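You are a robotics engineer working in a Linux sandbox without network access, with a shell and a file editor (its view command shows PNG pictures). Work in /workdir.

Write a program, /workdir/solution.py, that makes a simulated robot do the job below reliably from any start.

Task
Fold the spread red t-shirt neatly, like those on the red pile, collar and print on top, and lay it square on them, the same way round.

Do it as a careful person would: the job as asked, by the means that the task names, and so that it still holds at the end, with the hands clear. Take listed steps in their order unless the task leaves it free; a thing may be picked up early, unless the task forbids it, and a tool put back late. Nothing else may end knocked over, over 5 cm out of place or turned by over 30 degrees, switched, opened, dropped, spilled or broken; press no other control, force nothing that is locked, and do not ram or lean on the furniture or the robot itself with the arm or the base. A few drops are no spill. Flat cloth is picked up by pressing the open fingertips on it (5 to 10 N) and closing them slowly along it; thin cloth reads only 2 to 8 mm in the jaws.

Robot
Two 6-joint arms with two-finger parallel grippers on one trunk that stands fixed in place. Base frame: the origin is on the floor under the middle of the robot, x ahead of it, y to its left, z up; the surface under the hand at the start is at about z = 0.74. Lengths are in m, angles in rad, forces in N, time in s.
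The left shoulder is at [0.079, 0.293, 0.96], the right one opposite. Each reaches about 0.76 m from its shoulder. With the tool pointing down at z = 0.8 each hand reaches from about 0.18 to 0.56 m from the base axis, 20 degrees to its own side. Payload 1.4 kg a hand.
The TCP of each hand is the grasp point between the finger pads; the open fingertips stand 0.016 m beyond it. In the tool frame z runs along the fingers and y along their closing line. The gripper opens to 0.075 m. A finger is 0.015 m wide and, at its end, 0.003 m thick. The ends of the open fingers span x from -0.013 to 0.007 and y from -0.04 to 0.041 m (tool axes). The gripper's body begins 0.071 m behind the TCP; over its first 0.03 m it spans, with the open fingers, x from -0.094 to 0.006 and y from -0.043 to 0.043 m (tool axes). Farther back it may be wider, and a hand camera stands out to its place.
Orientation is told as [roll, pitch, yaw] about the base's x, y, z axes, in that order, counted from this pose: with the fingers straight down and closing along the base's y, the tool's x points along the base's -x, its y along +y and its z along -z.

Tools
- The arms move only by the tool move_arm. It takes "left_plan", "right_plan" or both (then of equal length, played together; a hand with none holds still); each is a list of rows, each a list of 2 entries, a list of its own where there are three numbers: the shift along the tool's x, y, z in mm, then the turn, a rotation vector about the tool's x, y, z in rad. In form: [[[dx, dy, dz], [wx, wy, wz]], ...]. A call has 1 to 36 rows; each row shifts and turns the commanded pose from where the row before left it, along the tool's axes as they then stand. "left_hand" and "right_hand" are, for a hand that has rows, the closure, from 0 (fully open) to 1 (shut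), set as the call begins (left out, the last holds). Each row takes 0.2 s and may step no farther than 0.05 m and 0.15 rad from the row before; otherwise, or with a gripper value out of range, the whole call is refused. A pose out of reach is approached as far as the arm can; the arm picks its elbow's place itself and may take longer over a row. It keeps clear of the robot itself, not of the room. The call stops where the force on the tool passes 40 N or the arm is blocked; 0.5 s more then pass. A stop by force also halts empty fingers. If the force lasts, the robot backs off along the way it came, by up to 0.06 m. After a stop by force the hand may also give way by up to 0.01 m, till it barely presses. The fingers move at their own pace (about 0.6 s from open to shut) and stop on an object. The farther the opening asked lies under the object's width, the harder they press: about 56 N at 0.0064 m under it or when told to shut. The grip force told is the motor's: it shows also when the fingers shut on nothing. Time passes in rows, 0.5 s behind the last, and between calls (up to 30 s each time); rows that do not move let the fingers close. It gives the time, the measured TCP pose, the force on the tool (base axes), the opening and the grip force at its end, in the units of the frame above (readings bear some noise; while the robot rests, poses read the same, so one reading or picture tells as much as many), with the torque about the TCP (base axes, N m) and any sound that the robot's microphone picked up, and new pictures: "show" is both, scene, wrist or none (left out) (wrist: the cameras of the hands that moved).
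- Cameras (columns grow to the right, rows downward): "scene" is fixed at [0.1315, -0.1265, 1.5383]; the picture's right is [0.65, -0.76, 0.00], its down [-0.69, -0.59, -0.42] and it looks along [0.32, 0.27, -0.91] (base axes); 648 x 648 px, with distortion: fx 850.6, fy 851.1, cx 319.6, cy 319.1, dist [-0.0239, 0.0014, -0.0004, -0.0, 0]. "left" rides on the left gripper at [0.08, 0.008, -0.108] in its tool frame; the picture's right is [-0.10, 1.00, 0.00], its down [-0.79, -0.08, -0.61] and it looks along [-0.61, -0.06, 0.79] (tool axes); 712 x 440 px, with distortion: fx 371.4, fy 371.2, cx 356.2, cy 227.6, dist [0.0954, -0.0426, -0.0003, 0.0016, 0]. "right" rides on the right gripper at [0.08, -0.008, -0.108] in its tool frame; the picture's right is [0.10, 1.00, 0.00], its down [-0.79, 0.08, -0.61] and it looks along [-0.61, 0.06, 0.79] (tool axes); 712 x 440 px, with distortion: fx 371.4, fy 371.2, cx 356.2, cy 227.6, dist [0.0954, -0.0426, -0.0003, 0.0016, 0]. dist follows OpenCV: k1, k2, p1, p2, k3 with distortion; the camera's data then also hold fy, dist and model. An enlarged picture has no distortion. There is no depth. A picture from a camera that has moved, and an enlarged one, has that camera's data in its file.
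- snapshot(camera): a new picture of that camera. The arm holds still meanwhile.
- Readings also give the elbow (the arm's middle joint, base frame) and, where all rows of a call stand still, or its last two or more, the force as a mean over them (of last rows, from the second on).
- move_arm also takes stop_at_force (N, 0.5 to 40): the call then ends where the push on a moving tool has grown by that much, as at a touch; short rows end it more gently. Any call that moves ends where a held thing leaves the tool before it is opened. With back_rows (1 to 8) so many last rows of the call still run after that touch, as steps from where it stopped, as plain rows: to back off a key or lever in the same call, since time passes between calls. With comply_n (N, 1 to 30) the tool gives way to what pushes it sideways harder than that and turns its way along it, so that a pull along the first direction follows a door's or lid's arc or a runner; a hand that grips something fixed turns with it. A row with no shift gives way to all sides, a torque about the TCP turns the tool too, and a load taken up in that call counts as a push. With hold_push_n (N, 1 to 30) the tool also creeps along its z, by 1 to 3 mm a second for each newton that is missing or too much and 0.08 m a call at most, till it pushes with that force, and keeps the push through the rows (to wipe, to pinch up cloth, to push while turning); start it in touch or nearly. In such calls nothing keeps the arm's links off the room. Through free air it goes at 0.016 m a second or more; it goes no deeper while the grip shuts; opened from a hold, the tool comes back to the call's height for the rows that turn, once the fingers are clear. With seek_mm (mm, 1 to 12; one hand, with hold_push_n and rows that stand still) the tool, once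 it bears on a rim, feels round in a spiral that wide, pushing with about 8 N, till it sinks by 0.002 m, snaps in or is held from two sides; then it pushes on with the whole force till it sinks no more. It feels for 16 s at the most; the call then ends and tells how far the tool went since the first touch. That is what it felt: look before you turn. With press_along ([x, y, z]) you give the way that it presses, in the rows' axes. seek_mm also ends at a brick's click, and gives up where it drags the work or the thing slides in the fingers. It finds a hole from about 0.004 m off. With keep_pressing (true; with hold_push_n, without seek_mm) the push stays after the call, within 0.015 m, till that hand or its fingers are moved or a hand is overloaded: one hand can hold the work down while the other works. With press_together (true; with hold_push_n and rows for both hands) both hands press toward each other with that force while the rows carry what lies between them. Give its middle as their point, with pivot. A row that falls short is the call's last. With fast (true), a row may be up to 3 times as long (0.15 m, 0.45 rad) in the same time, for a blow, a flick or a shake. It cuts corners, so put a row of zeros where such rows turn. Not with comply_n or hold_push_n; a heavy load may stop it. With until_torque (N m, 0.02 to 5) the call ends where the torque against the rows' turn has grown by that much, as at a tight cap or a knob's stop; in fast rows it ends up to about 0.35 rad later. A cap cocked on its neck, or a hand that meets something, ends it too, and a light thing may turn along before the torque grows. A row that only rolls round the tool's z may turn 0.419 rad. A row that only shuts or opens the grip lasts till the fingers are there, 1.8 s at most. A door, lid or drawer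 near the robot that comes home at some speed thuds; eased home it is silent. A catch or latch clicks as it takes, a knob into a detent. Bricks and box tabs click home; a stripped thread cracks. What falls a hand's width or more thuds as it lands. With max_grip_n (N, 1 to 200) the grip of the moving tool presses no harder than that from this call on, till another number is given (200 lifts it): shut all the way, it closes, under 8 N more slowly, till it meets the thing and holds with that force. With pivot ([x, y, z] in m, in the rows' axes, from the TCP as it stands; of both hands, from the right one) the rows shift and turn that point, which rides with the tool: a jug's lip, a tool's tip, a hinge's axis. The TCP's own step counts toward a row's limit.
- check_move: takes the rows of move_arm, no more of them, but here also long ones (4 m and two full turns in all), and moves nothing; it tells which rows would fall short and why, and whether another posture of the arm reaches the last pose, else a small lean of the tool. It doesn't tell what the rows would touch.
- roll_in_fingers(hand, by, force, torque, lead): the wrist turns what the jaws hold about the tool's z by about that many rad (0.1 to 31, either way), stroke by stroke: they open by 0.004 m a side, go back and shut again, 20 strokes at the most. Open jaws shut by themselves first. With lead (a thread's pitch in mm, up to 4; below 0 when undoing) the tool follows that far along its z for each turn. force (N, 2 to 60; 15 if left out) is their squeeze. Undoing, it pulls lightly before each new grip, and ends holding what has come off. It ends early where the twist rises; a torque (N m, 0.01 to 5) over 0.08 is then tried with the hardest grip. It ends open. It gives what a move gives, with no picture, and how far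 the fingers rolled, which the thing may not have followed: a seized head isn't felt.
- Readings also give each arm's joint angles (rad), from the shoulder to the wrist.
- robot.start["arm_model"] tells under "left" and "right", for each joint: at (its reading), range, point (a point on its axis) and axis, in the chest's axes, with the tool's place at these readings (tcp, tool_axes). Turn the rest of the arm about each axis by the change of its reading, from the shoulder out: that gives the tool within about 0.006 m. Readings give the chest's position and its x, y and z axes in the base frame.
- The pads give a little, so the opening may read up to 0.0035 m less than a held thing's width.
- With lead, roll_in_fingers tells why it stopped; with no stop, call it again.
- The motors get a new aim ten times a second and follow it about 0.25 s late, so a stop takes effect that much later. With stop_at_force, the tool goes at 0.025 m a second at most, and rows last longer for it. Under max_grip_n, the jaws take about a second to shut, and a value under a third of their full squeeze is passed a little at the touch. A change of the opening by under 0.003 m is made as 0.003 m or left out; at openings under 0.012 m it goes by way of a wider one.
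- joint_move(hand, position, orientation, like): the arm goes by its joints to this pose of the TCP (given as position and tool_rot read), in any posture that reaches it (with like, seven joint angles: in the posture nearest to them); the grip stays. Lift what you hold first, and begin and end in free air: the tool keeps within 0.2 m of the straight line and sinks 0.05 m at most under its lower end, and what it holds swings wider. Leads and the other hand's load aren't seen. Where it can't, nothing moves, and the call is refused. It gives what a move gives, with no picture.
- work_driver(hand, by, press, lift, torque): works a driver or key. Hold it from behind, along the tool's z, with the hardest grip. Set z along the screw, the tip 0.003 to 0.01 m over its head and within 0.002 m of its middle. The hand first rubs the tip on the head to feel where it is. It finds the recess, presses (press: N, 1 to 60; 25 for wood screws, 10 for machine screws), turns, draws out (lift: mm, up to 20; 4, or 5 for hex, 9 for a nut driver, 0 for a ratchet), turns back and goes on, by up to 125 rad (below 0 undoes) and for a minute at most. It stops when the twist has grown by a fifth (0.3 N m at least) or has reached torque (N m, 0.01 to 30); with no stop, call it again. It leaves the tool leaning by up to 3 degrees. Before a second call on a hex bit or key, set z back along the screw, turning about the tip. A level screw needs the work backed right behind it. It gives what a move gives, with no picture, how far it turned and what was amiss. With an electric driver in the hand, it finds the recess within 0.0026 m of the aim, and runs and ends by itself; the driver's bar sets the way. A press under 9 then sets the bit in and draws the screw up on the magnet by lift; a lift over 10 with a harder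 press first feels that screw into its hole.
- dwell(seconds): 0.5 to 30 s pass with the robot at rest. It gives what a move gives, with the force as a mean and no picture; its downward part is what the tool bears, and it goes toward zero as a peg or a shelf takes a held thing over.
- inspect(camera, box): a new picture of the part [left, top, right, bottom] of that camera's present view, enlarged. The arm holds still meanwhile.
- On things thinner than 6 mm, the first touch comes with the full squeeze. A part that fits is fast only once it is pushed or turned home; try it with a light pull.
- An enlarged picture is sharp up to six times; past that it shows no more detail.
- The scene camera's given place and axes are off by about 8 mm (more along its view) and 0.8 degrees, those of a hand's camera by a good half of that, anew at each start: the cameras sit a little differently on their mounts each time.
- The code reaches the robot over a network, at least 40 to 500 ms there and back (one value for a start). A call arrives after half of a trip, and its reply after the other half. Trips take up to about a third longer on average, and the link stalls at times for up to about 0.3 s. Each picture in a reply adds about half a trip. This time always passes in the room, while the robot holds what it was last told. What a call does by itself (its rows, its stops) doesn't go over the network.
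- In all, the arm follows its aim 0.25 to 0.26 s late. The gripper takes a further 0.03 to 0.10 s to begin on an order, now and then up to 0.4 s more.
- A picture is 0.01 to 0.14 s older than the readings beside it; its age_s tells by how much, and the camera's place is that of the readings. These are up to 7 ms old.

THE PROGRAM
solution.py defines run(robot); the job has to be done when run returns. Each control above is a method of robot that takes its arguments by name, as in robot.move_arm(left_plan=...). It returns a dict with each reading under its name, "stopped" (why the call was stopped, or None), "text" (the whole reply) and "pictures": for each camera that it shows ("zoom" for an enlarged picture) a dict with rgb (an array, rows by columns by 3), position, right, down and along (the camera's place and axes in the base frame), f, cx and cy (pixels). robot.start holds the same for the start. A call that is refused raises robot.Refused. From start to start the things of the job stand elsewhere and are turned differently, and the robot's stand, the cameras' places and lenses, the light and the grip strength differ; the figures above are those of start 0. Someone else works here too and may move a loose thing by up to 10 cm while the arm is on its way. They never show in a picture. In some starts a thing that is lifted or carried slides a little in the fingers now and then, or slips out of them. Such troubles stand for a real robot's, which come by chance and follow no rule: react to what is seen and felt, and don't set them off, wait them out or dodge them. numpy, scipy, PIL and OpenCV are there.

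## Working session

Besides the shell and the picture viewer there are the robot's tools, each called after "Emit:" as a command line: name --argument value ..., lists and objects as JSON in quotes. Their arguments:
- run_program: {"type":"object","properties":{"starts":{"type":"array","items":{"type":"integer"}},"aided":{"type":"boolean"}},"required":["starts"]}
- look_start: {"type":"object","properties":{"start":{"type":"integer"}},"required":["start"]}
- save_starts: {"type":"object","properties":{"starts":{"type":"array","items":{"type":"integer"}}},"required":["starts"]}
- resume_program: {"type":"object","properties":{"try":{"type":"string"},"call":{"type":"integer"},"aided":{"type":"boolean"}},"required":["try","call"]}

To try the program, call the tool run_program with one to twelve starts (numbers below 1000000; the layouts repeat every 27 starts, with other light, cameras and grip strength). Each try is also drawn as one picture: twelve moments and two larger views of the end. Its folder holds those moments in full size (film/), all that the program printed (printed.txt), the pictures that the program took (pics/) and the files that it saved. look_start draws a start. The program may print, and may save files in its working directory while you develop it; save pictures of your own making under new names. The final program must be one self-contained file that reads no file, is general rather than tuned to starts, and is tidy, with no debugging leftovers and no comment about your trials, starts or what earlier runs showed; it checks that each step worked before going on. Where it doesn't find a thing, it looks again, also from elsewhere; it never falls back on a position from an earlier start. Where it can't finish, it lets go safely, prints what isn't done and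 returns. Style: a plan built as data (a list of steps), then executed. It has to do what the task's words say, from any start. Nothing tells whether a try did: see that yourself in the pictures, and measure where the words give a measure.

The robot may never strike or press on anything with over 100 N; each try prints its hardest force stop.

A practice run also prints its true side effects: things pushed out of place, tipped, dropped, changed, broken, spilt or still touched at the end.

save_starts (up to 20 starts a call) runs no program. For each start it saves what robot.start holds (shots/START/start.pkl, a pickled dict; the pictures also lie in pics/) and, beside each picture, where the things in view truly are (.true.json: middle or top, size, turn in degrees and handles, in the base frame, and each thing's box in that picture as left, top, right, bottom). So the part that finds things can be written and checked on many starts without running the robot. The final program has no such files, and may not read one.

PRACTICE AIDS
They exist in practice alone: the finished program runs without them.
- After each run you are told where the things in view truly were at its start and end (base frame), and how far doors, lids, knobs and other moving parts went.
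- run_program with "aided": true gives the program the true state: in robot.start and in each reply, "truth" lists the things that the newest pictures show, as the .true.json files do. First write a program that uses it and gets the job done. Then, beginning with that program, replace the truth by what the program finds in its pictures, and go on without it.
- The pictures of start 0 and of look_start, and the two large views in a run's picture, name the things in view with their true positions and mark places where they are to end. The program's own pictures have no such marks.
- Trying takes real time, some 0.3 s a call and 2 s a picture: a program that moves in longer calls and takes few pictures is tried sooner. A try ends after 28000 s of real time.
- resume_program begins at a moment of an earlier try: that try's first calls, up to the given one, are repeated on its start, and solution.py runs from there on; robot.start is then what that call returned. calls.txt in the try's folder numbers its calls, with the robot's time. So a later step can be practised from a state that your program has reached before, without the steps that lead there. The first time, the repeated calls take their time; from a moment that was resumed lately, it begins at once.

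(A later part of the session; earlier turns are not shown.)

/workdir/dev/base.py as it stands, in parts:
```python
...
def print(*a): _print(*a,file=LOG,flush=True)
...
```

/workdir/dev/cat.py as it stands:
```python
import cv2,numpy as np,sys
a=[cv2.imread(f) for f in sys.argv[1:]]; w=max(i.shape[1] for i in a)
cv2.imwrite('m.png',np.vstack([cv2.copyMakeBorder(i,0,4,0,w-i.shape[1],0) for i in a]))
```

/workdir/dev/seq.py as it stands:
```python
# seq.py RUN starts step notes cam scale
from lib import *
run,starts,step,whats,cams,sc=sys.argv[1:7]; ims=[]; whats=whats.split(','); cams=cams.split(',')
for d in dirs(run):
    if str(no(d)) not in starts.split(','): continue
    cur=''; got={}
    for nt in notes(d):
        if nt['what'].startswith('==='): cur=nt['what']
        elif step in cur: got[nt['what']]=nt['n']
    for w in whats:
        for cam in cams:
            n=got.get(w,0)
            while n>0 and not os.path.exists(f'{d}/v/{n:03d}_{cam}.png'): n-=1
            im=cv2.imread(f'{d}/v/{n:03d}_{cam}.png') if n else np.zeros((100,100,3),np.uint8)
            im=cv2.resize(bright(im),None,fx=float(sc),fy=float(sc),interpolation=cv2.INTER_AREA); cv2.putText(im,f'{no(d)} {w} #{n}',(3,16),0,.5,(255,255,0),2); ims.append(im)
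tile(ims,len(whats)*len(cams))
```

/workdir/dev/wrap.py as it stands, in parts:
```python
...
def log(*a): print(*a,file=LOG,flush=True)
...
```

```bash
cd /workdir && for s in 1358 1439 1354 1435 1367 1448 1385 1412; do echo "-- $s"; grep -E "pushed" runs/026_start$s/log.txt | cut -c1-60; done; sed -n '/=== push the pile within/,$p' runs/026_start1435/log.txt | cut -c1-230
```

```text
-- 1358
  * pushed [ 0.004 -0.009  0.002] shirt [ 0.256  0.19  -0.13
  * pushed [0.003 0.005 0.   ] shirt [ 0.256  0.19  -0.132  
-- 1439
  * pushed [ 0.002 -0.004  0.006] shirt [ 0.25   0.191 -0.14
  * pushed [0.001 0.003 0.006] shirt [ 0.25   0.191 -0.145  
-- 1354
  * pushed [ 0.003 -0.007  0.001] shirt [ 0.242  0.179 -0.35
  * pushed [0.002 0.003 0.004] shirt [ 0.242  0.179 -0.358  
-- 1435
  * pushed [ 0.003 -0.006  0.006] shirt [ 0.245  0.179 -0.35
  * pushed [0.003 0.004 0.008] shirt [ 0.245  0.179 -0.359  
-- 1367
  * pushed [ 0.002 -0.003  0.003] shirt [0.231 0.127 0.062 1
  * pushed [0.001 0.007 0.004] shirt [0.231 0.127 0.062 1.  
-- 1448
  * pushed [ 0.008 -0.012  0.014] shirt [0.236 0.127 0.049 1
  * pushed [0.002 0.004 0.01 ] shirt [0.236 0.127 0.049 1.  
-- 1385
  * pushed [-0.007  0.02   0.   ] shirt [ 0.253  0.191 -0.13
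  * pushed [-0.009 -0.015  0.002] shirt [ 0.253  0.191 -0.13
-- 1412
  * pushed [-0.005  0.028  0.001] shirt [ 0.253  0.191 -0.14
  * pushed [-0.006 -0.02   0.001] shirt [ 0.253  0.191 -0.14
=== push the pile within reach of both hands
#7 [26.1] n=10 show=both l [0.33  0.438 0.949] a[-1.1 -0.  -0. ] F[5, 0, 1] g0.0749 0.1 | r [ 0.326 -0.438  0.951] a[ 1.09  0.   -0.01] F[5, -1, 2] g0.0749 0.0
#8 [30.4] n=12 show=wrist right_hand=0.92 l [0.329 0.441 0.949] a[-1.1 -0.   0. ] F[0, 0, -1] g0.0749 0.0 | r [ 0.252 -0.373  0.969] a[-0.43  0.01 -0.11] F[2, -1, 0] g0.0053 0.1
  * pile 0.8442 shirt [ 0.245  0.179 -0.359  1.     1.     1.     1.   ] pile [ 0.328 -0.408 -0.026  0.221  0.2    0.079]
    truth in own frame: own [[-0.001, -0.184], [-0.001, 0.181], [0.386, 0.273], [0.386, -0.276]] neck [ 0.482 -0.001] top 0.747
    truth pile [([0.332, -0.411, 0.771], -89.0), ([0.329, -0.408, 0.75], -91.0)]
#9 [35.2] n=15 right_hand=0.0 r [ 0.327 -0.553  0.759] a[-1.57  0.   -0.05] F[-2, 1, 2] g0.0749 0.1
#10 [38.5] n=10 hold_push_n=3 press_along=[-0.04884218493677247, -0.0008095106971891814, 0.9988061802286935] r [ 0.327 -0.552  0.741] a[-1.57 -0.   -0.05] F[0, 0, 6] g0.0749 0.1
#11 [40.5] n=4 hold_push_n=3 press_along=[-0.05108323565432148, 0.001280996078901923, 0.9986935776724165] r [ 0.327 -0.552  0.741] a[-1.57 -0.   -0.05] F[0, -1, 5] g0.0749 0.1
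#12 [44.2] n=13  r [ 0.331 -0.415  0.747] a[-1.58  0.01 -0.04] F[2, -3, -2] g0.0749 0.2
  * pushed [ 0.003 -0.006  0.006] shirt [ 0.245  0.179 -0.359  1.     1.     1.     1.   ]
    truth in own frame: own [[-0.001, -0.184], [-0.001, 0.181], [0.386, 0.273], [0.386, -0.276]] neck [ 0.482 -0.001] top 0.747
#13 [46.3] n=5  r [ 0.325 -0.457  0.897] a[-1.57 -0.01 -0.06] F[0, 1, -2] g0.0749 0.0
#14 [52.2] n=24 show=both l [0.33 0.44 0.95] a[-1.1  0.   0. ] F[1, 0, 0] g0.0749 0.1 | r [ 0.33  -0.438  0.949] a[1.1  0.01 0.  ] F[3, -2, -1] g0.0749 0.0
#15 [56.0] n=9 show=wrist right_hand=0.92 l [0.331 0.441 0.95 ] a[-1.1   0.01  0.  ] F[1, 1, 1] g0.0749 0.0 | r [ 0.248 -0.297  0.969] a[-0.02  0.   -0.11] F[2, 0, 1] g0.0063 0.2
  * pile 0.8977 shirt [ 0.245  0.179 -0.359  1.     1.     1.     1.   ] pile [ 0.33  -0.302  0.059  0.225  0.198  0.092]
    truth in own frame: own [[-0.001, -0.184], [-0.001, 0.181], [0.386, 0.273], [0.386, -0.276]] neck [ 0.482 -0.001] top 0.747
    truth pile [([0.332, -0.303, 0.771], -86.0), ([0.332, -0.302, 0.75], -88.0)]
=== push the pile back
#16 [61.1] n=17 right_hand=0.0 r [ 0.331 -0.158  0.761] a[ 1.57 -0.   -0.05] F[0, 0, 1] g0.0749 0.1
#17 [64.2] n=10 hold_push_n=3 press_along=[-0.05157669954510899, 0.003527098380938108, 0.9986628077790045] r [ 0.33  -0.159  0.74 ] a[ 1.57 -0.   -0.05] F[0, -1, 5] g0.0749 0.0
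#18 [66.1] n=4 hold_push_n=3 press_along=[-0.04775965110571159, 0.0016831120316691051, 0.9988574387069206] r [ 0.33  -0.159  0.74 ] a[ 1.57 -0.   -0.05] F[0, 0, 5] g0.0749 0.1
#19 [69.9] n=13  r [ 0.333 -0.296  0.749] a[ 1.57 -0.01 -0.03] F[3, 1, -1] g0.0749 0.0
  * pushed [0.003 0.004 0.008] shirt [ 0.245  0.179 -0.359  1.     1.     1.     1.   ]
    truth in own frame: own [[-0.001, -0.184], [-0.001, 0.181], [0.386, 0.273], [0.386, -0.276]] neck [ 0.482 -0.001] top 0.747
#20 [72.0] n=5  r [ 0.327 -0.251  0.898] a[ 1.57  0.   -0.06] F[-2, -1, -2] g0.0749 0.2
#21 [74.3] n=5 show=both l [0.329 0.439 0.95 ] a[-1.1 -0.   0. ] F[-1, -1, -1] g0.0749 0.1 | r [ 0.332 -0.442  0.949] a[ 1.1  -0.   -0.01] F[-4, 1, -2] g0.0749 0.0
#22 [78.7] n=12 show=wrist right_hand=0.92 l [0.33 0.44 0.95] a[-1.1 -0.   0. ] F[-2, -1, -1] g0.0749 0.0 | r [ 0.258 -0.376  0.97 ] a[-0.43  0.01 -0.11] F[4, -1, 1] g0.0053 0.0
  * pile 0.8379 shirt [ 0.245  0.179 -0.359  1.     1.     1.     1.   ] pile [ 0.324 -0.406 -0.062  0.221  0.196  0.09 ]
    truth in own frame: own [[-0.001, -0.184], [-0.001, 0.181], [0.386, 0.273], [0.386, -0.276]] neck [ 0.482 -0.001] top 0.747
    truth pile [([0.326, -0.407, 0.771], -92.0), ([0.323, -0.41, 0.75], -94.0)]
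=== inspect
#23 [82.9] n=12 show=wrist l [0.331 0.441 0.95 ] a[-1.1  0.  -0. ] F[-2, 0, -1] g0.0749 0.2 | r [ 0.33  -0.44   0.948] a[ 1.09  0.   -0.  ] F[-1, 1, 0] g0.0053 0.1
  * end shirt [ 0.245  0.179 -0.359  1.     1.     1.     1.   ]
    truth in own frame: own [[-0.001, -0.184], [-0.001, 0.181], [0.386, 0.273], [0.386, -0.276]] neck [ 0.482 -0.001] top 0.747
    truth pile [([0.326, -0.407, 0.771], -92.0), ([0.323, -0.41, 0.75], -94.0)]
    truth end {'name': 'small red t-shirt', 'centre': [0.486, 0.088, 0.742], 'corners': [[0.509, -0.214, 0.743], [0.702, 0.3, 0.743], [0.307, 0.349, 0.743], [0.179, 0.008, 0.742]], 'top_z': 0.747, 'own_corners': [[0.179, 0.008, 0.
```

```bash
cd /workdir/dev && python3 stage.py 024 'lay the shirt' laid last 6 0.0014 -0.18,0.18,-0.165,0.165 && cp m.png m1.png && python3 stage.py 025 'lay the shirt' laid last 6 0.0014 -0.18,0.18,-0.165,0.165 && cp m.png m2.png && python3 cat.py m1.png m2.png; cat dstat.py; python3 dstat.py 024; python3 dstat.py 025; grep -h "truth end" ../runs/025_start1053/log.txt
```

```text
import sys,re
from lib import *
def I(x): return np.round(np.array(x)*1000).astype(int).tolist()
print('neck (x,y,z) relative to the middle of the hands | hands: dx(l-r), dy, dz | gaps')
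for d in dirs(sys.argv[1]):
    g=code(d+'/solution.py'); cur=''; got={}
    for nt in notes(d):
        if nt['what'].startswith('==='): cur=nt['what']
        elif 'lay the' in cur: got[nt['what']]=nt
    if 'draped' not in got: continue
    calls=[]
    with open(d+'/v/calls.pkl','rb') as f:
        while True:
            try: calls.append(pickle.load(f))
            except EOFError: break
    e=eyes(g,d,got['draped']); out=[]
    for w in ('hover','pinched','hanging','beyond','draped'):
        if w not in got: continue
        nt=got[w]; e.body.reading=calls[nt['n']-1][1]; l,r=e.body.tip('left'),e.body.tip('right')
        t=nt['truth'].get('small red t-shirt')
        if t: out.append(f"{w[:4]} {I(np.array(t['neck'])-(l+r)/2)} h{I(l-r)}")
    nt=got['laid']; t=nt['truth']['small red t-shirt']; p=[v for k,v in nt['truth'].items() if 'folded' in k][0]
    c=np.array(t['corners'])[:,:2]-p['centre'][:2]
    print(no(d),' '.join(out),'gap',I([e.body.gap(h)*10 for h in ('left','right')]),'\n      laid neck',I(np.array(t['neck'][:2])-p['centre'][:2]),'mid',I(np.array(t['centre'][:2])-p['centre'][:2]),'corners',I(c),'top',t['top_z'],'est',I(np.array(nt['shapes'][1][1][:2])-p['centre'][:2]))
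neck (x,y,z) relative to the middle of the hands | hands: dx(l-r), dy, dz | gaps
1038 hove [-231, 12, -32] h[9, 175, 0] pinc [-215, 8, -4] h[4, 167, 0] hang [-9, 3, -226] h[10, 180, 5] beyo [-21, -7, -215] h[-3, 176, -1] drap [197, 5, -18] h[-3, 175, 0] gap [55, 48] 
      laid neck [110, 8] mid [-20, 8] corners [[-121, -102], [92, -103], [96, 121], [-129, 107]] top 0.82 est [3, -1]
1039 hove [-216, 24, -33] h[13, 186, -2] pinc [-208, 21, -2] h[18, 179, -4] hang [20, 10, -239] h[21, 191, -1] beyo [3, 8, -220] h[-2, 193, 6] drap [229, 16, -32] h[-5, 187, 0] gap [49, 46] 
      laid neck [127, 20] mid [-6, 13] corners [[-111, -101], [121, -90], [112, 133], [-123, 107]] top 0.812 est [-11, 1]
1040 hove [-217, 14, -24] h[20, 158, -5] pinc [-211, 22, -3] h[13, 149, -13] hang [-6, 1, -232] h[15, 146, 5] beyo [10, -18, -219] h[-8, 149, -8] drap [211, -25, -18] h[-8, 147, 1] gap [46, 73] 
      laid neck [115, -35] mid [-22, -14] corners [[116, -93], [107, 90], [-118, 84], [-137, -103]] top 0.82 est [-6, 1]
1042 hove [-221, -1, -33] h[7, 168, -3] pinc [-210, -2, -7] h[5, 158, -11] hang [24, 15, -237] h[11, 165, 4] beyo [-3, 0, -219] h[-3, 167, 2] drap [222, 13, -18] h[-6, 164, 3] gap [65, 42] 
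      laid neck [119, 9] mid [-12, 8] corners [[-114, -96], [110, -104], [91, 129], [-130, 101]] top 0.814 est [-12, 1]
1043 hove [-214, -8, -34] h[5, 173, -1] pinc [-202, -8, -4] h[0, 169, -4] hang [17, -18, -226] h[3, 170, 4] beyo [10, -24, -212] h[-6, 167, 0] drap [209, -29, -19] h[-5, 166, 1] gap [48, 60] 
      laid neck [114, -31] mid [-14, -9] corners [[93, -112], [92, 118], [-115, 102], [-129, -107]] top 0.819 est [-8, 3]
1044 hove [-232, 9, -31] h[1, 185, -4] pinc [-222, 4, -3] h[-3, 177, 6] hang [-1, 25, -235] h[5, 186, 6] beyo [-16, 12, -222] h[-1, 187, 1] drap [214, 27, -23] h[3, 185, 0] gap [44, 65] 
      laid neck [123, 29] mid [-12, 9] corners [[-113, -110], [119, -84], [102, 132], [-129, 103]] top 0.809 est [0, 1]
1045 hove [-220, -5, -31] h[6, 190, -4] pinc [-206, -6, -4] h[-1, 179, -4] hang [-2, 15, -222] h[-1, 189, 7] beyo [-10, 0, -218] h[2, 189, 1] drap [204, 9, -18] h[-2, 187, 0] gap [48, 54] 
      laid neck [110, 9] mid [-14, 2] corners [[-113, -113], [110, -92], [97, 118], [-127, 102]] top 0.813 est [-5, 2]
1046 hove [-228, 12, -34] h[9, 190, -1] pinc [-215, 9, -1] h[-2, 183, 2] hang [8, 26, -231] h[3, 187, 5] beyo [3, 11, -226] h[-3, 184, 2] drap [217, 21, -19] h[1, 182, 1] gap [52, 52] 
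      laid neck [117, 18] mid [-16, -3] corners [[-122, -114], [116, -96], [92, 119], [-128, 96]] top 0.815 est [-6, 2]
1047 hove [-78, 114, -31] h[-2, 179, 4] pinc [-74, 108, -2] h[-11, 161, -6] hang [-6, 115, -72] h[-8, 169, 6] beyo [-3, 117, -77] h[-2, 175, -2] drap [75, 118, -28] h[1, 171, -1] gap [32, 19] 
      laid neck [-22, 115] mid [31, -10] corners [[-102, -105], [141, -74], [118, 105], [-124, 98]] top 0.825 est [-10, 2]
1048 hove [-214, 14, -32] h[7, 174, 0] pinc [-204, 10, -3] h[4, 165, 4] hang [9, 12, -231] h[6, 176, 7] beyo [-3, -2, -215] h[-1, 176, 4] drap [225, 0, -22] h[1, 174, 2] gap [70, 70] 
      laid neck [125, -8] mid [-4, -1] corners [[104, -120], [113, 106], [-118, 103], [-112, -109]] top 0.812 est [-9, -7]
1049 hove [-206, 10, -33] h[4, 158, -7] pinc [-197, 11, 1] h[4, 153, -10] hang [4, -2, -219] h[13, 155, 2] beyo [0, -5, -212] h[-5, 151, 1] drap [207, -22, -17] h[-5, 150, 0] gap [37, 43] 
      laid neck [111, -25] mid [-8, -3] corners [[97, -119], [103, 103], [-101, 94], [-120, -91]] top 0.83 est [-9, 0]
neck (x,y,z) relative to the middle of the hands | hands: dx(l-r), dy, dz | gaps
1050 hove [-221, 4, -31] h[12, 164, 1] pinc [-205, 0, 0] h[-6, 149, -3] hang [-4, 26, -213] h[4, 159, 7] beyo [6, 11, -213] h[14, 160, -1] drap [197, 2, -15] h[17, 159, 1] gap [48, 43] 
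      laid neck [114, 3] mid [-7, -5] corners [[-115, -99], [95, -127], [108, 114], [-110, 93]] top 0.813 est [4, -7]
1051 hove [-219, -4, -30] h[7, 168, 7] pinc [-208, -13, -9] h[-13, 150, -4] hang [5, 24, -224] h[-12, 168, 12] beyo [-4, -4, -214] h[-3, 169, -1] drap [204, 1, -29] h[-2, 168, -2] gap [49, 49] 
      laid neck [119, -12] mid [-4, -19] corners [[-104, -117], [97, -152], [102, 104], [-109, 81]] top 0.81 est [-1, -9]
1052 hove [-214, 13, -33] h[5, 152, 2] pinc [-206, 6, -5] h[-4, 137, -3] hang [14, 16, -232] h[3, 154, 7] beyo [6, -5, -215] h[28, 150, -2] drap [211, -51, -27] h[35, 142, 3] gap [59, 50] 
      laid neck [120, -52] mid [-5, -16] corners [[88, -140], [126, 74], [-88, 103], [-132, -82]] top 0.814 est [-13, -16]
1053 hove [-206, 1, -34] h[-4, 157, -1] pinc [-195, -5, -4] h[-16, 142, 2] hang [12, 25, -220] h[-6, 153, 8] beyo [2, 0, -214] h[-3, 155, -3] drap [210, 18, -19] h[-3, 149, 0] gap [50, 52] 
      laid neck [118, 24] mid [-7, 7] corners [[-100, -102], [122, -69], [108, 115], [-116, 98]] top 0.816 est [-11, 2]
1054 hove [-201, 7, -32] h[9, 155, -1] pinc [-189, 1, -4] h[-5, 138, 6] hang [29, 9, -218] h[2, 153, 5] beyo [20, -4, -211] h[7, 154, 3] drap [212, -5, -20] h[11, 150, 3] gap [50, 57] 
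      laid neck [113, -9] mid [-7, -7] corners [[106, -95], [124, 82], [-100, 97], [-111, -104]] top 0.825 est [-19, -3]
1055 hove [-211, -16, -33] h[-4, 161, -1] pinc [-199, -18, -7] h[-16, 147, 1] hang [11, -4, -225] h[-9, 161, 7] beyo [4, -19, -219] h[17, 156, 3] drap [206, -55, -24] h[26, 153, 5] gap [53, 50] 
      laid neck [118, -65] mid [-5, -33] corners [[71, -173], [127, 62], [-83, 93], [-130, -103]] top 0.81 est [-5, -16]
1056 hove [-208, 0, -33] h[1, 153, 0] pinc [-196, -6, -1] h[-13, 140, -4] hang [13, 28, -220] h[-2, 152, 7] beyo [22, 9, -219] h[31, 147, 0] drap [223, -32, -19] h[38, 144, 2] gap [65, 43] 
      laid neck [116, -23] mid [-12, -13] corners [[67, -145], [128, 56], [-103, 103], [-133, -84]] top 0.813 est [-22, -10]
1057 hove [-206, -13, -12] h[-6, 141, 24] pinc [-201, -10, -3] h[-13, 141, 8] hang [0, 8, -216] h[0, 153, 5] beyo [5, -5, -215] h[28, 152, -1] drap [200, -36, -19] h[39, 148, 6] gap [56, 48] 
      laid neck [111, -26] mid [-10, -8] corners [[81, -136], [122, 96], [-93, 108], [-129, -78]] top 0.812 est [-6, -14]
1058 hove [-219, 2, -31] h[5, 164, 0] pinc [-210, -7, -7] h[-6, 146, -1] hang [30, 20, -232] h[-2, 161, 8] beyo [0, 5, -222] h[1, 162, 5] drap [216, 1, -22] h[1, 158, 0] gap [42, 51] 
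      laid neck [125, -10] mid [-4, -20] corners [[-101, -126], [123, -112], [113, 82], [-112, 80]] top 0.821 est [-7, -12]
1059 hove [-209, -21, -32] h[-11, 154, -3] pinc [-201, -29, -8] h[-21, 136, -19] hang [23, 16, -224] h[-13, 150, 15] beyo [10, -22, -211] h[61, 130, 3] drap [159, -117, -33] h[66, 128, 1] gap [46, 46] 
      laid neck [66, -147] mid [-27, -78] corners [[-19, -235], [128, -45], [-63, 67], [-171, -93]] top 0.813 est [-22, -68]
1060 hove [-223, 38, -30] h[10, 189, 1] pinc [-212, 36, -5] h[-3, 179, 6] hang [-1, 32, -226] h[7, 194, 2] beyo [-5, 25, -222] h[24, 193, -1] drap [212, 5, -23] h[29, 193, 5] gap [56, 46] 
      laid neck [116, -68] mid [-29, -72] corners [[26, -216], [115, 10], [-119, 41], [-151, -161]] top 0.812 est [-9, -84]
1061 hove [-208, 8, -34] h[4, 152, -3] pinc [-195, 2, -5] h[-5, 140, 1] hang [9, 24, -212] h[1, 153, 7] beyo [6, 2, -209] h[12, 153, -4] drap [195, 2, -13] h[16, 152, 3] gap [60, 53] 
      laid neck [110, 1] mid [-8, -8] corners [[103, -100], [121, 84], [-110, 92], [-115, -100]] top 0.818 est [-5, -4]
    truth end {'name': 'small red t-shirt', 'centre': [0.344, -0.412, 0.795], 'corners': [[0.245, -0.515, 0.8], [0.468, -0.496, 0.792], [0.466, -0.312, 0.796], [0.241, -0.312, 0.792]], 'top_z': 0.816, 'own_corners': [[0.467, -0.344, 0.795], [0.432, -0.504, 0.786], [0.359, -0.364, 0.797], [0.37, -0.452, 0.8]], 'lies_open': 0.28, 'neck': [0.47, -0.403, 0.782]}
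```

View /workdir/dev/m.png

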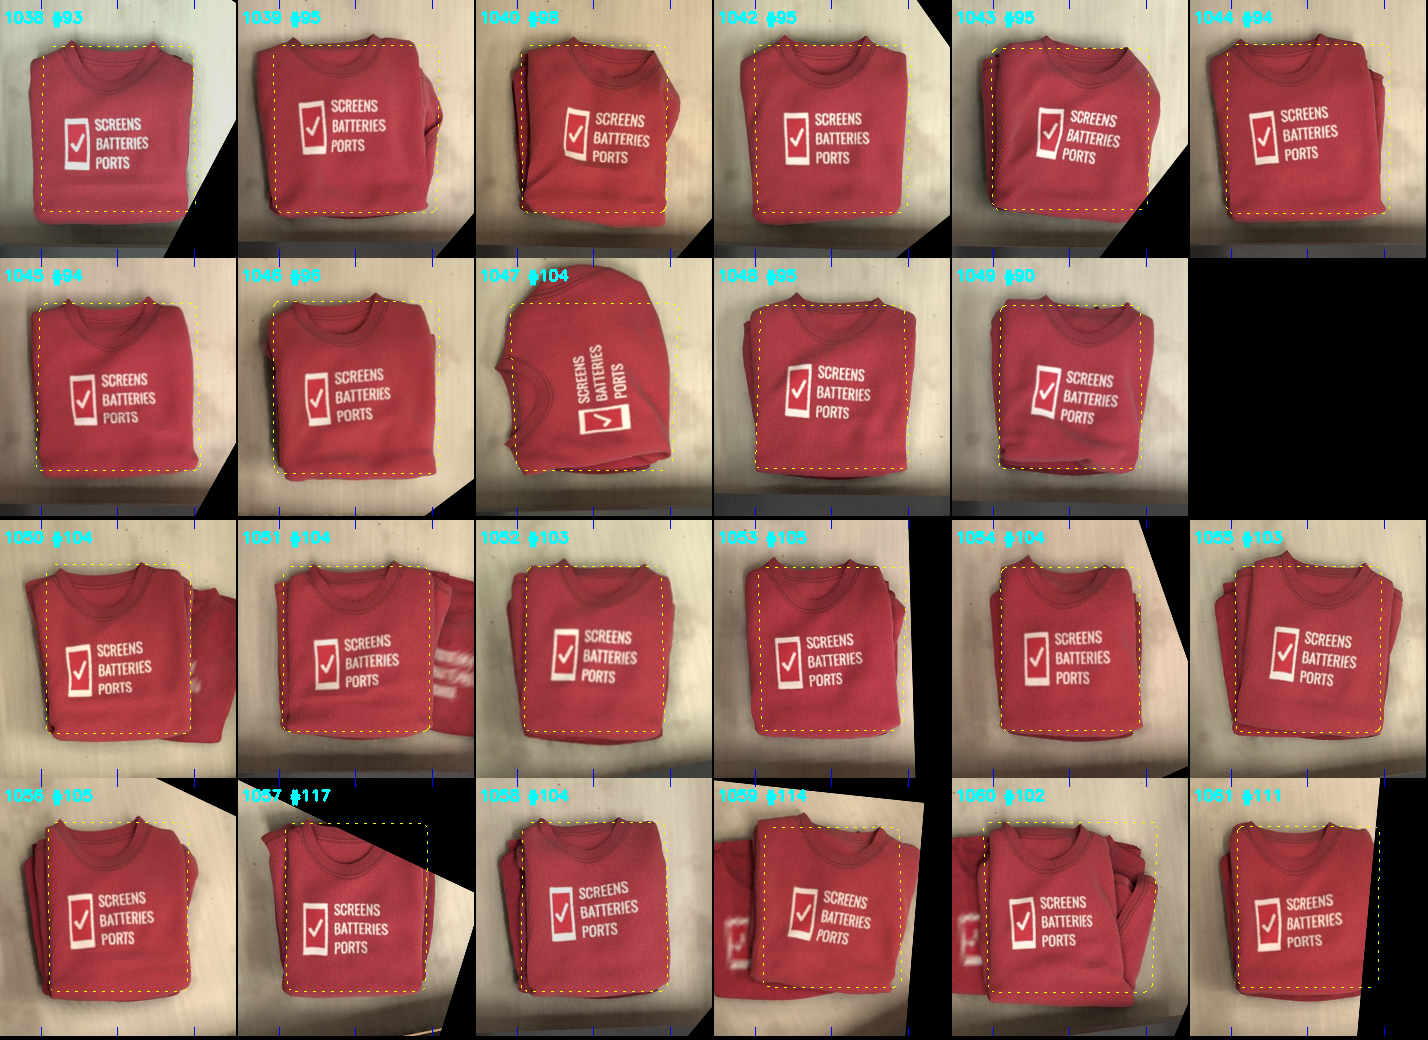

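```bash
cd /workdir && ls -la dev/*.py | awk '{print $5,$6,$7,$8,$9}'; for f in dev/old_job*.py; do echo "== $f"; sed -n '/^PLAN/,/\]$/p' $f; done; ls runs | sed 's/_start.*//' | uniq -c | tr '\n' ' '; ls dev/*.md dev/*.txt 2>/dev/null
```

```text
3966 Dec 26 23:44 dev/acts.py
4469 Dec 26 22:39 dev/base.py
3108 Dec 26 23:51 dev/cal.py
1930 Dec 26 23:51 dev/cal2.py
185 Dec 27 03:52 dev/cat.py
1669 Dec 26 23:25 dev/devlib.py
1396 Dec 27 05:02 dev/dstat.py
936 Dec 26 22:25 dev/e1.py
618 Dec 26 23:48 dev/e10.py
737 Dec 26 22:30 dev/e2.py
1650 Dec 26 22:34 dev/e3.py
1650 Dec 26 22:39 dev/e4.py
1650 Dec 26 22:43 dev/e5.py
1696 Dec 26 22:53 dev/e6.py
1480 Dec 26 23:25 dev/e7.py
715 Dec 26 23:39 dev/e8.py
1105 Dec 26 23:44 dev/e9.py
869 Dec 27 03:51 dev/est.py
3274 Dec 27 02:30 dev/fem.py
4135 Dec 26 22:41 dev/fitcol.py
914 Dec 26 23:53 dev/fr.py
1315 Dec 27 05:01 dev/fstat.py
1523 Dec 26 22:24 dev/kin.py
2288 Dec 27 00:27 dev/lib.py
2321 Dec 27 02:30 dev/lim.py
2011 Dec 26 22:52 dev/mock.py
2162 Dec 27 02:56 dev/mock2.py
643 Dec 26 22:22 dev/mont.py
12319 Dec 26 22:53 dev/motion.py
14380 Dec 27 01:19 dev/old_job.py
17729 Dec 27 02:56 dev/old_job2.py
21975 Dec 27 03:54 dev/old_job3.py
755 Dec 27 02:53 dev/pinches.py
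1064 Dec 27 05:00 dev/pstat.py
893 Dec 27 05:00 dev/pv.py
833 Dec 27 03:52 dev/seq.py
707 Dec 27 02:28 dev/short.py
1387 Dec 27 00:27 dev/stage.py
1122 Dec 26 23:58 dev/t_cal.py
2187 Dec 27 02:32 dev/t_lim.py
602 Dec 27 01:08 dev/t_pile.py
850 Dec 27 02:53 dev/t_pile2.py
930 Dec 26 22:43 dev/t_plan.py
900 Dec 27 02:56 dev/t_spots.py
818 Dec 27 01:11 dev/t_tips.py
1533 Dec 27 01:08 dev/t_track.py
1171 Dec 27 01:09 dev/t_track2.py
1740 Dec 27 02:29 dev/t_x.py
1122 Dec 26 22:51 dev/tops.py
1494 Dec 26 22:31 dev/vis.py
3746 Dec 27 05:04 dev/wrap.py
== dev/old_job.py
PLAN = [("find the shirt and the pile", Job.survey, ()),
        ("turn the shirt sideways", Job.turn_sideways, ()),
        ("fold the near side in", Job.fold_side, (1,)),
        ("draw the shirt closer", Job.draw_closer, ()),
        ("fold the far side in", Job.fold_side, (-1,)),
        ("turn the collar toward the robot", Job.turn_collar_near, ()),
        ("fold the chest over", Job.fold_in_half, ()),
        ("bring it beside the pile", Job.bring_beside, ()),
        ("look for the pile", Job.find_pile, ()),
        ("draw it onto the pile", Job.draw_on, ()),
        ("inspect", Job.inspect, ())]
== dev/old_job2.py
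PLAN = [("find the shirt and the pile", Job.survey, ()),
        ("turn the shirt sideways", Job.turn_sideways, ()),
        ("fold the near side in", Job.fold_side, (1,)),
        ("draw the shirt closer", Job.draw_closer, ()),
        ("fold the far side in", Job.fold_side, (-1,)),
        ("turn the hem toward the robot", Job.turn_lengthwise, ()),
        ("fold the hem up to the collar", Job.fold_hem, ()),
        ("turn the folded shirt round", Job.turn_round, ()),
        ("push the pile within reach of both hands", Job.fetch_pile, ()),
        ("lay the shirt on the pile", Job.lay_on_pile, ()),
        ("push the pile back", Job.return_pile, ()),
        ("inspect", Job.inspect, ())]
== dev/old_job3.py
PLAN = [("find the shirt and the pile", Job.survey, ()),
        ("slide the shirt into place for its right side", Job.place, (0.228, 0.06, 0.0, (0.012, 0.02), 0.07)),
        ("fold the right side in", Job.fold_side, (-1,)),
        ("slide the shirt into place for its left side", Job.place, (0.235, -0.06, 0.0, (0.012, 0.02), 0.07)),
        ("fold the left side in", Job.fold_side, (1,)),
        ("fold the hem up to the collar", Job.fold_hem, ()),
        ("turn the folded shirt round", Job.place, (0.35, 0.14, np.pi, (0.03, 0.025), 0.15)),
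        ("push the pile within reach of both hands", Job.fetch_pile, ()),
        ("lay the shirt on the pile", Job.lay_on_pile, ()),
        ("push the pile back", Job.return_pile, ()),
        ("inspect", Job.inspect, ())]
      1 002       1 004       1 005       4 006       4 007       4 008       4 009      12 010       1 011       1 012       9 013       3 014      12 015      12 016       2 017      12 018       2 019       1 020       9 021      12 022      12 023      12 024      12 025      12 026 
```

```bash
cd /workdir/dev && cat lib.py stage.py fstat.py; for r in 023 024 025; do for d in ../runs/${r}_start*; do echo -n "$(basename $d) "; python3 - "$d" <<'E'
import sys,re
l=[x for x in open(sys.argv[1]+'/log.txt') if x.startswith('variant')][0]
T=eval(re.sub(r"<function[^>]*>+[^>]*>","0",l[8:]))
print({k:T.get(k) for k in('want','want2','bias','carc','arc','cz','hz','taut','hem_end','cr_taut','cr_lean','cr_in')})
E
done; done
```

```text
import sys,glob,pickle,json,os,numpy as np,cv2
SRC={}
def code(path='/workdir/solution.py'):
    g={'__name__':'sol'}; exec(open(path).read(),g); return g
def notes(d):
    out=[]
    with open(d+'/v/notes.pkl','rb') as f:
        while True:
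            try: out.append(pickle.load(f))
            except EOFError: return out
def dirs(run):
    return sorted([d for r in run.split('+') for d in glob.glob(f'/workdir/runs/{r}*')],key=lambda d:(os.path.basename(d)[:3],int(d.split('start')[1].split('_')[0])))
def no(d): return int(d.split('start')[1].split('_')[0])
def reading(d,n):
    r=pickle.load(open(f'{d}/v/{n:03d}.pkl','rb'))
    for k,p in r['pictures'].items(): p['rgb']=cv2.imread(f'{d}/v/{n:03d}_{k}.png')[:,:,::-1]
    return r
class Fake:
    def __init__(s,d): s.start=pickle.load(open(f'/workdir/shots/{no(d)%27}/start.pkl','rb'))
def eyes(g,d,note=None):
    b=g['Body'](Fake(d)); e=g['Eyes'](b)
    if note:
        e.errors=note['errors']
        for h,a in b.planner.arms.items(): a.offset=e.errors[h][6:]
    return e
def views(e,d,n):
    e.body.reading=reading(d,n); vs=e.views()
    for v in vs: v.rgb=e.body.reading['pictures'][v.name]['rgb']
    return vs
def shape(g,s): return g[s[0]](s[1],s[2])
def rect(v,origin,heading,box,z,res=0.0015):
    # picture with +along upward, +across leftward
    a=np.arange(box[1],box[0],-res); c=np.arange(box[3],box[2],-res)
    A,C=np.meshgrid(a,c,indexing='ij'); u=np.array([np.cos(heading),np.sin(heading)]); w=np.array([-u[1],u[0]])
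    P=origin+A[...,None]*u+C[...,None]*w
    px,dep=v.project(np.dstack([P,np.full(A.shape,z)])); px=np.float32(np.clip(px,-9999,9999)); px[dep<0.02]=-99
    im=cv2.remap(np.ascontiguousarray(v.rgb[:,:,::-1]),px[...,0],px[...,1],cv2.INTER_LINEAR)
    return im,P
def bright(im):
    red=(im[...,2].astype(float)-im[...,1])/(im[...,2]+8.)>0.36
    k=170/np.percentile(im[...,2][red],70) if red.sum()>100 else 1
    return np.clip(im*k,0,255).astype(np.uint8)
def tile(ims,cols,out='/workdir/dev/m.png'):
    h=max(i.shape[0] for i in ims); w=max(i.shape[1] for i in ims)
    ims=[cv2.copyMakeBorder(i,0,h-i.shape[0],0,w-i.shape[1]+2,0) for i in ims]
    while len(ims)%cols: ims.append(ims[0]*0)
    cv2.imwrite(out,np.vstack([np.hstack(ims[i:i+cols]) for i in range(0,len(ims),cols)]))
# stage.py RUN 'step text' what which(first|last) cols res box [cam]
from lib import *
run,step,what,which,cols,res,box=sys.argv[1:8]; cam=sys.argv[8] if len(sys.argv)>8 else 'scene'
box=[float(v) for v in box.split(',')]; res=float(res); ims=[]
for d in dirs(run):
    g=code(d+'/solution.py')
    for st in step.split('|'):
        cur=None; sel=[]
        for nt in notes(d):
            if nt['what'].startswith('==='): cur=nt['what']
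            elif st in cur and nt['what']==what: sel.append(nt)
        if not sel: continue
        for nt in (sel if which=='all' else [sel[0 if which=='first' else -1]]):
            e=eyes(g,d,nt); s=shape(g,nt['shapes'][0]); n=nt['n']
            while not os.path.exists(f'{d}/v/{n:03d}_{cam}.png'): n-=1
            v=[v for v in views(e,d,n) if v.name==cam][0]
            im,P=rect(v,s.values[:2],s.heading,box,np.mean(s.heights),res); im=bright(im)
            if not os.environ.get('BARE'):
                dist=s.distance(P.reshape(-1,2)).reshape(P.shape[:2]); edge=(np.abs(dist)<res*0.5)&((np.indices(dist.shape).sum(0)//3)%3==0); im[edge]=(0,255,255)
            for c in (-0.1075,0,0.1075):
                x=int((box[3]-c)/res); cv2.line(im,(x,0),(x,8),(255,0,0),1); cv2.line(im,(x,im.shape[0]-9),(x,im.shape[0]),(255,0,0),1)
            cv2.putText(im,f'{no(d)} #{n}',(3,22),0,.5,(255,255,0),2); ims.append(im)
tile(ims,int(cols))
import sys,re
from lib import *
np.set_printoptions(precision=0,suppress=True,linewidth=200)
for step,side in (('fold the right',-1),('fold the left',1)):
  print(step,': cuff truth before pinch | pinched | over | look ; neck pinched/look; held; tip at pinched')
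  for d in dirs(sys.argv[1]):
    g=code(d+'/solution.py'); cur=''; got={}; prev=None
    for nt in notes(d):
        if nt['what'].startswith('==='): cur=nt['what']
        elif step in cur: got[nt['what']]=nt
    if 'over' not in got: continue
    s=shape(g,got['over']['shapes'][0])
    def tr(nt,k):
        t=nt['truth']['small red t-shirt']
        p=t['neck'] if k=='neck' else t['own_corners'][k]
        return s.own(np.array(p[:2]))*[1,side]*1000
    c=2 if side>0 else 3; hm=1 if side>0 else 0
    L=open(d+'/log.txt').read().split('=== '+step)[1].split('===')[0]
    m=[l for l in L.split('\n') if '* pinched' in l][-1]
    v=[np.array(x.split(),float)*[1000,1000*side] for x in re.findall(r'array\(\[([^\]]*)\]\)',m.replace(',',' '))]
    i=0 if side>0 else 1
    print(no(d),'cuff',*[tr(got[w],c) for w in ('hover','pinched','over','look')],'neck',tr(got['hover'],'neck'),tr(got['pinched'],'neck'),tr(got['look'],'neck'),'held',v[2+i],'tip',v[i],'hem',tr(got['look'],hm),'fit',shape(g,got['look']['shapes'][0]).sizes[1-side:3-side]*1000)
023_start1026 {'want': 0.105, 'want2': 0.103, 'bias': 0.0, 'carc': None, 'arc': 0.75, 'cz': 0.772, 'hz': 0.762, 'taut': 0.004, 'hem_end': 0.485, 'cr_taut': None, 'cr_lean': 0.1, 'cr_in': 0.02}
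023_start1027 {'want': 0.105, 'want2': 0.103, 'bias': 0.012, 'carc': None, 'arc': 0.75, 'cz': 0.772, 'hz': 0.762, 'taut': 0.008, 'hem_end': 0.485, 'cr_taut': None, 'cr_lean': 0.1, 'cr_in': 0.02}
023_start1028 {'want': 0.105, 'want2': 0.103, 'bias': 0.025, 'carc': None, 'arc': 0.75, 'cz': 0.772, 'hz': 0.762, 'taut': 0.0, 'hem_end': 0.485, 'cr_taut': None, 'cr_lean': 0.1, 'cr_in': 0.02}
023_start1029 {'want': 0.105, 'want2': 0.103, 'bias': 0.0, 'carc': None, 'arc': 0.75, 'cz': 0.772, 'hz': 0.762, 'taut': 0.004, 'hem_end': 0.485, 'cr_taut': None, 'cr_lean': 0.1, 'cr_in': 0.02}
023_start1030 {'want': 0.105, 'want2': 0.103, 'bias': 0.012, 'carc': None, 'arc': 0.75, 'cz': 0.772, 'hz': 0.762, 'taut': 0.008, 'hem_end': 0.485, 'cr_taut': None, 'cr_lean': 0.1, 'cr_in': 0.02}
023_start1031 {'want': 0.105, 'want2': 0.103, 'bias': 0.025, 'carc': None, 'arc': 0.75, 'cz': 0.772, 'hz': 0.762, 'taut': 0.0, 'hem_end': 0.485, 'cr_taut': None, 'cr_lean': 0.1, 'cr_in': 0.02}
023_start1032 {'want': 0.105, 'want2': 0.103, 'bias': 0.0, 'carc': None, 'arc': 0.75, 'cz': 0.772, 'hz': 0.762, 'taut': 0.004, 'hem_end': 0.485, 'cr_taut': None, 'cr_lean': 0.1, 'cr_in': 0.02}
023_start1033 {'want': 0.105, 'want2': 0.103, 'bias': 0.012, 'carc': None, 'arc': 0.75, 'cz': 0.772, 'hz': 0.762, 'taut': 0.008, 'hem_end': 0.485, 'cr_taut': None, 'cr_lean': 0.1, 'cr_in': 0.02}
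023_start1034 {'want': 0.105, 'want2': 0.103, 'bias': 0.025, 'carc': None, 'arc': 0.75, 'cz': 0.772, 'hz': 0.762, 'taut': 0.0, 'hem_end': 0.485, 'cr_taut': None, 'cr_lean': 0.1, 'cr_in': 0.02}
023_start1035 {'want': 0.105, 'want2': 0.103, 'bias': 0.0, 'carc': None, 'arc': 0.75, 'cz': 0.772, 'hz': 0.762, 'taut': 0.004, 'hem_end': 0.485, 'cr_taut': None, 'cr_lean': 0.1, 'cr_in': 0.02}
023_start1036 {'want': 0.105, 'want2': 0.103, 'bias': 0.012, 'carc': None, 'arc': 0.75, 'cz': 0.772, 'hz': 0.762, 'taut': 0.008, 'hem_end': 0.485, 'cr_taut': None, 'cr_lean': 0.1, 'cr_in': 0.02}
023_start1037 {'want': 0.105, 'want2': 0.103, 'bias': 0.025, 'carc': None, 'arc': 0.75, 'cz': 0.772, 'hz': 0.762, 'taut': 0.0, 'hem_end': 0.485, 'cr_taut': None, 'cr_lean': 0.1, 'cr_in': 0.02}
024_start1038 {'want': 0.112, 'want2': 0.119, 'bias': 0.012, 'carc': None, 'arc': 0.75, 'cz': 0.772, 'hz': 0.762, 'taut': 0.008, 'hem_end': 0.485, 'cr_taut': 0.005, 'cr_lean': 0.0, 'cr_in': 0.02}
024_start1039 {'want': 0.112, 'want2': 0.119, 'bias': 0.012, 'carc': None, 'arc': 0.75, 'cz': 0.772, 'hz': 0.762, 'taut': 0.011, 'hem_end': 0.485, 'cr_taut': 0.005, 'cr_lean': 0.15, 'cr_in': 0.02}
024_start1040 {'want': 0.112, 'want2': 0.122, 'bias': 0.016, 'carc': None, 'arc': 0.75, 'cz': 0.772, 'hz': 0.762, 'taut': 0.008, 'hem_end': 0.485, 'cr_taut': 0.0, 'cr_lean': 0.1, 'cr_in': 0.02}
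024_start1041 {'want': 0.112, 'want2': 0.119, 'bias': 0.012, 'carc': None, 'arc': 0.75, 'cz': 0.772, 'hz': 0.762, 'taut': 0.008, 'hem_end': 0.485, 'cr_taut': 0.005, 'cr_lean': 0.0, 'cr_in': 0.02}
024_start1042 {'want': 0.112, 'want2': 0.119, 'bias': 0.012, 'carc': None, 'arc': 0.75, 'cz': 0.772, 'hz': 0.762, 'taut': 0.011, 'hem_end': 0.485, 'cr_taut': 0.005, 'cr_lean': 0.15, 'cr_in': 0.02}
024_start1043 {'want': 0.112, 'want2': 0.122, 'bias': 0.016, 'carc': None, 'arc': 0.75, 'cz': 0.772, 'hz': 0.762, 'taut': 0.008, 'hem_end': 0.485, 'cr_taut': 0.0, 'cr_lean': 0.1, 'cr_in': 0.02}
024_start1044 {'want': 0.112, 'want2': 0.119, 'bias': 0.012, 'carc': None, 'arc': 0.75, 'cz': 0.772, 'hz': 0.762, 'taut': 0.008, 'hem_end': 0.485, 'cr_taut': 0.005, 'cr_lean': 0.0, 'cr_in': 0.02}
024_start1045 {'want': 0.112, 'want2': 0.119, 'bias': 0.012, 'carc': None, 'arc': 0.75, 'cz': 0.772, 'hz': 0.762, 'taut': 0.011, 'hem_end': 0.485, 'cr_taut': 0.005, 'cr_lean': 0.15, 'cr_in': 0.02}
024_start1046 {'want': 0.112, 'want2': 0.122, 'bias': 0.016, 'carc': None, 'arc': 0.75, 'cz': 0.772, 'hz': 0.762, 'taut': 0.008, 'hem_end': 0.485, 'cr_taut': 0.0, 'cr_lean': 0.1, 'cr_in': 0.02}
024_start1047 {'want': 0.112, 'want2': 0.119, 'bias': 0.012, 'carc': None, 'arc': 0.75, 'cz': 0.772, 'hz': 0.762, 'taut': 0.008, 'hem_end': 0.485, 'cr_taut': 0.005, 'cr_lean': 0.0, 'cr_in': 0.02}
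024_start1048 {'want': 0.112, 'want2': 0.119, 'bias': 0.012, 'carc': None, 'arc': 0.75, 'cz': 0.772, 'hz': 0.762, 'taut': 0.011, 'hem_end': 0.485, 'cr_taut': 0.005, 'cr_lean': 0.15, 'cr_in': 0.02}
024_start1049 {'want': 0.112, 'want2': 0.122, 'bias': 0.016, 'carc': None, 'arc': 0.75, 'cz': 0.772, 'hz': 0.762, 'taut': 0.008, 'hem_end': 0.485, 'cr_taut': 0.0, 'cr_lean': 0.1, 'cr_in': 0.02}
025_start1050 {'want': 0.111, 'want2': 0.11, 'bias': 0.014, 'carc': 0.75, 'arc': 0.75, 'cz': 0.772, 'hz': 0.762, 'taut': 0.008, 'hem_end': 0.493, 'cr_taut': 0.006, 'cr_lean': 0.1, 'cr_in': 0.02}
025_start1051 {'want': 0.111, 'want2': 0.11, 'bias': 0.014, 'carc': 0.92, 'arc': 0.75, 'cz': 0.772, 'hz': 0.762, 'taut': 0.008, 'hem_end': 0.493, 'cr_taut': 0.01, 'cr_lean': 0.1, 'cr_in': 0.02}
025_start1052 {'want': 0.111, 'want2': 0.112, 'bias': 0.014, 'carc': 0.85, 'arc': 0.75, 'cz': 0.772, 'hz': 0.762, 'taut': 0.008, 'hem_end': 0.493, 'cr_taut': 0.008, 'cr_lean': 0.1, 'cr_in': 0.02}
025_start1053 {'want': 0.111, 'want2': 0.11, 'bias': 0.014, 'carc': 0.75, 'arc': 0.75, 'cz': 0.772, 'hz': 0.762, 'taut': 0.008, 'hem_end': 0.493, 'cr_taut': 0.006, 'cr_lean': 0.1, 'cr_in': 0.02}
025_start1054 {'want': 0.111, 'want2': 0.11, 'bias': 0.014, 'carc': 0.92, 'arc': 0.75, 'cz': 0.772, 'hz': 0.762, 'taut': 0.008, 'hem_end': 0.493, 'cr_taut': 0.01, 'cr_lean': 0.1, 'cr_in': 0.02}
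025_start1055 {'want': 0.111, 'want2': 0.112, 'bias': 0.014, 'carc': 0.85, 'arc': 0.75, 'cz': 0.772, 'hz': 0.762, 'taut': 0.008, 'hem_end': 0.493, 'cr_taut': 0.008, 'cr_lean': 0.1, 'cr_in': 0.02}
025_start1056 {'want': 0.111, 'want2': 0.11, 'bias': 0.014, 'carc': 0.75, 'arc': 0.75, 'cz': 0.772, 'hz': 0.762, 'taut': 0.008, 'hem_end': 0.493, 'cr_taut': 0.006, 'cr_lean': 0.1, 'cr_in': 0.02}
025_start1057 {'want': 0.111, 'want2': 0.11, 'bias': 0.014, 'carc': 0.92, 'arc': 0.75, 'cz': 0.772, 'hz': 0.762, 'taut': 0.008, 'hem_end': 0.493, 'cr_taut': 0.01, 'cr_lean': 0.1, 'cr_in': 0.02}
025_start1058 {'want': 0.111, 'want2': 0.112, 'bias': 0.014, 'carc': 0.85, 'arc': 0.75, 'cz': 0.772, 'hz': 0.762, 'taut': 0.008, 'hem_end': 0.493, 'cr_taut': 0.008, 'cr_lean': 0.1, 'cr_in': 0.02}
025_start1059 {'want': 0.111, 'want2': 0.11, 'bias': 0.014, 'carc': 0.75, 'arc': 0.75, 'cz': 0.772, 'hz': 0.762, 'taut': 0.008, 'hem_end': 0.493, 'cr_taut': 0.006, 'cr_lean': 0.1, 'cr_in': 0.02}
025_start1060 {'want': 0.111, 'want2': 0.11, 'bias': 0.014, 'carc': 0.92, 'arc': 0.75, 'cz': 0.772, 'hz': 0.762, 'taut': 0.008, 'hem_end': 0.493, 'cr_taut': 0.01, 'cr_lean': 0.1, 'cr_in': 0.02}
025_start1061 {'want': 0.111, 'want2': 0.112, 'bias': 0.014, 'carc': 0.85, 'arc': 0.75, 'cz': 0.772, 'hz': 0.762, 'taut': 0.008, 'hem_end': 0.493, 'cr_taut': 0.008, 'cr_lean': 0.1, 'cr_in': 0.02}
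```

```bash
cd /workdir/dev && python3 stage.py 024 'fold the hem' look last 6 0.0014 -0.16,0.17,-0.165,0.165 && cp m.png m1.png && python3 stage.py 024 'lay the shirt' look last 6 0.0014 -0.16,0.17,-0.165,0.165 && cp m.png m2.png && python3 cat.py m1.png m2.png; cp m.png a.png; python3 seq.py 024 1042,1043,1044 'lay the shirt' pinched,hanging,beyond,draped scene 0.55
```

```text
(no output)
```

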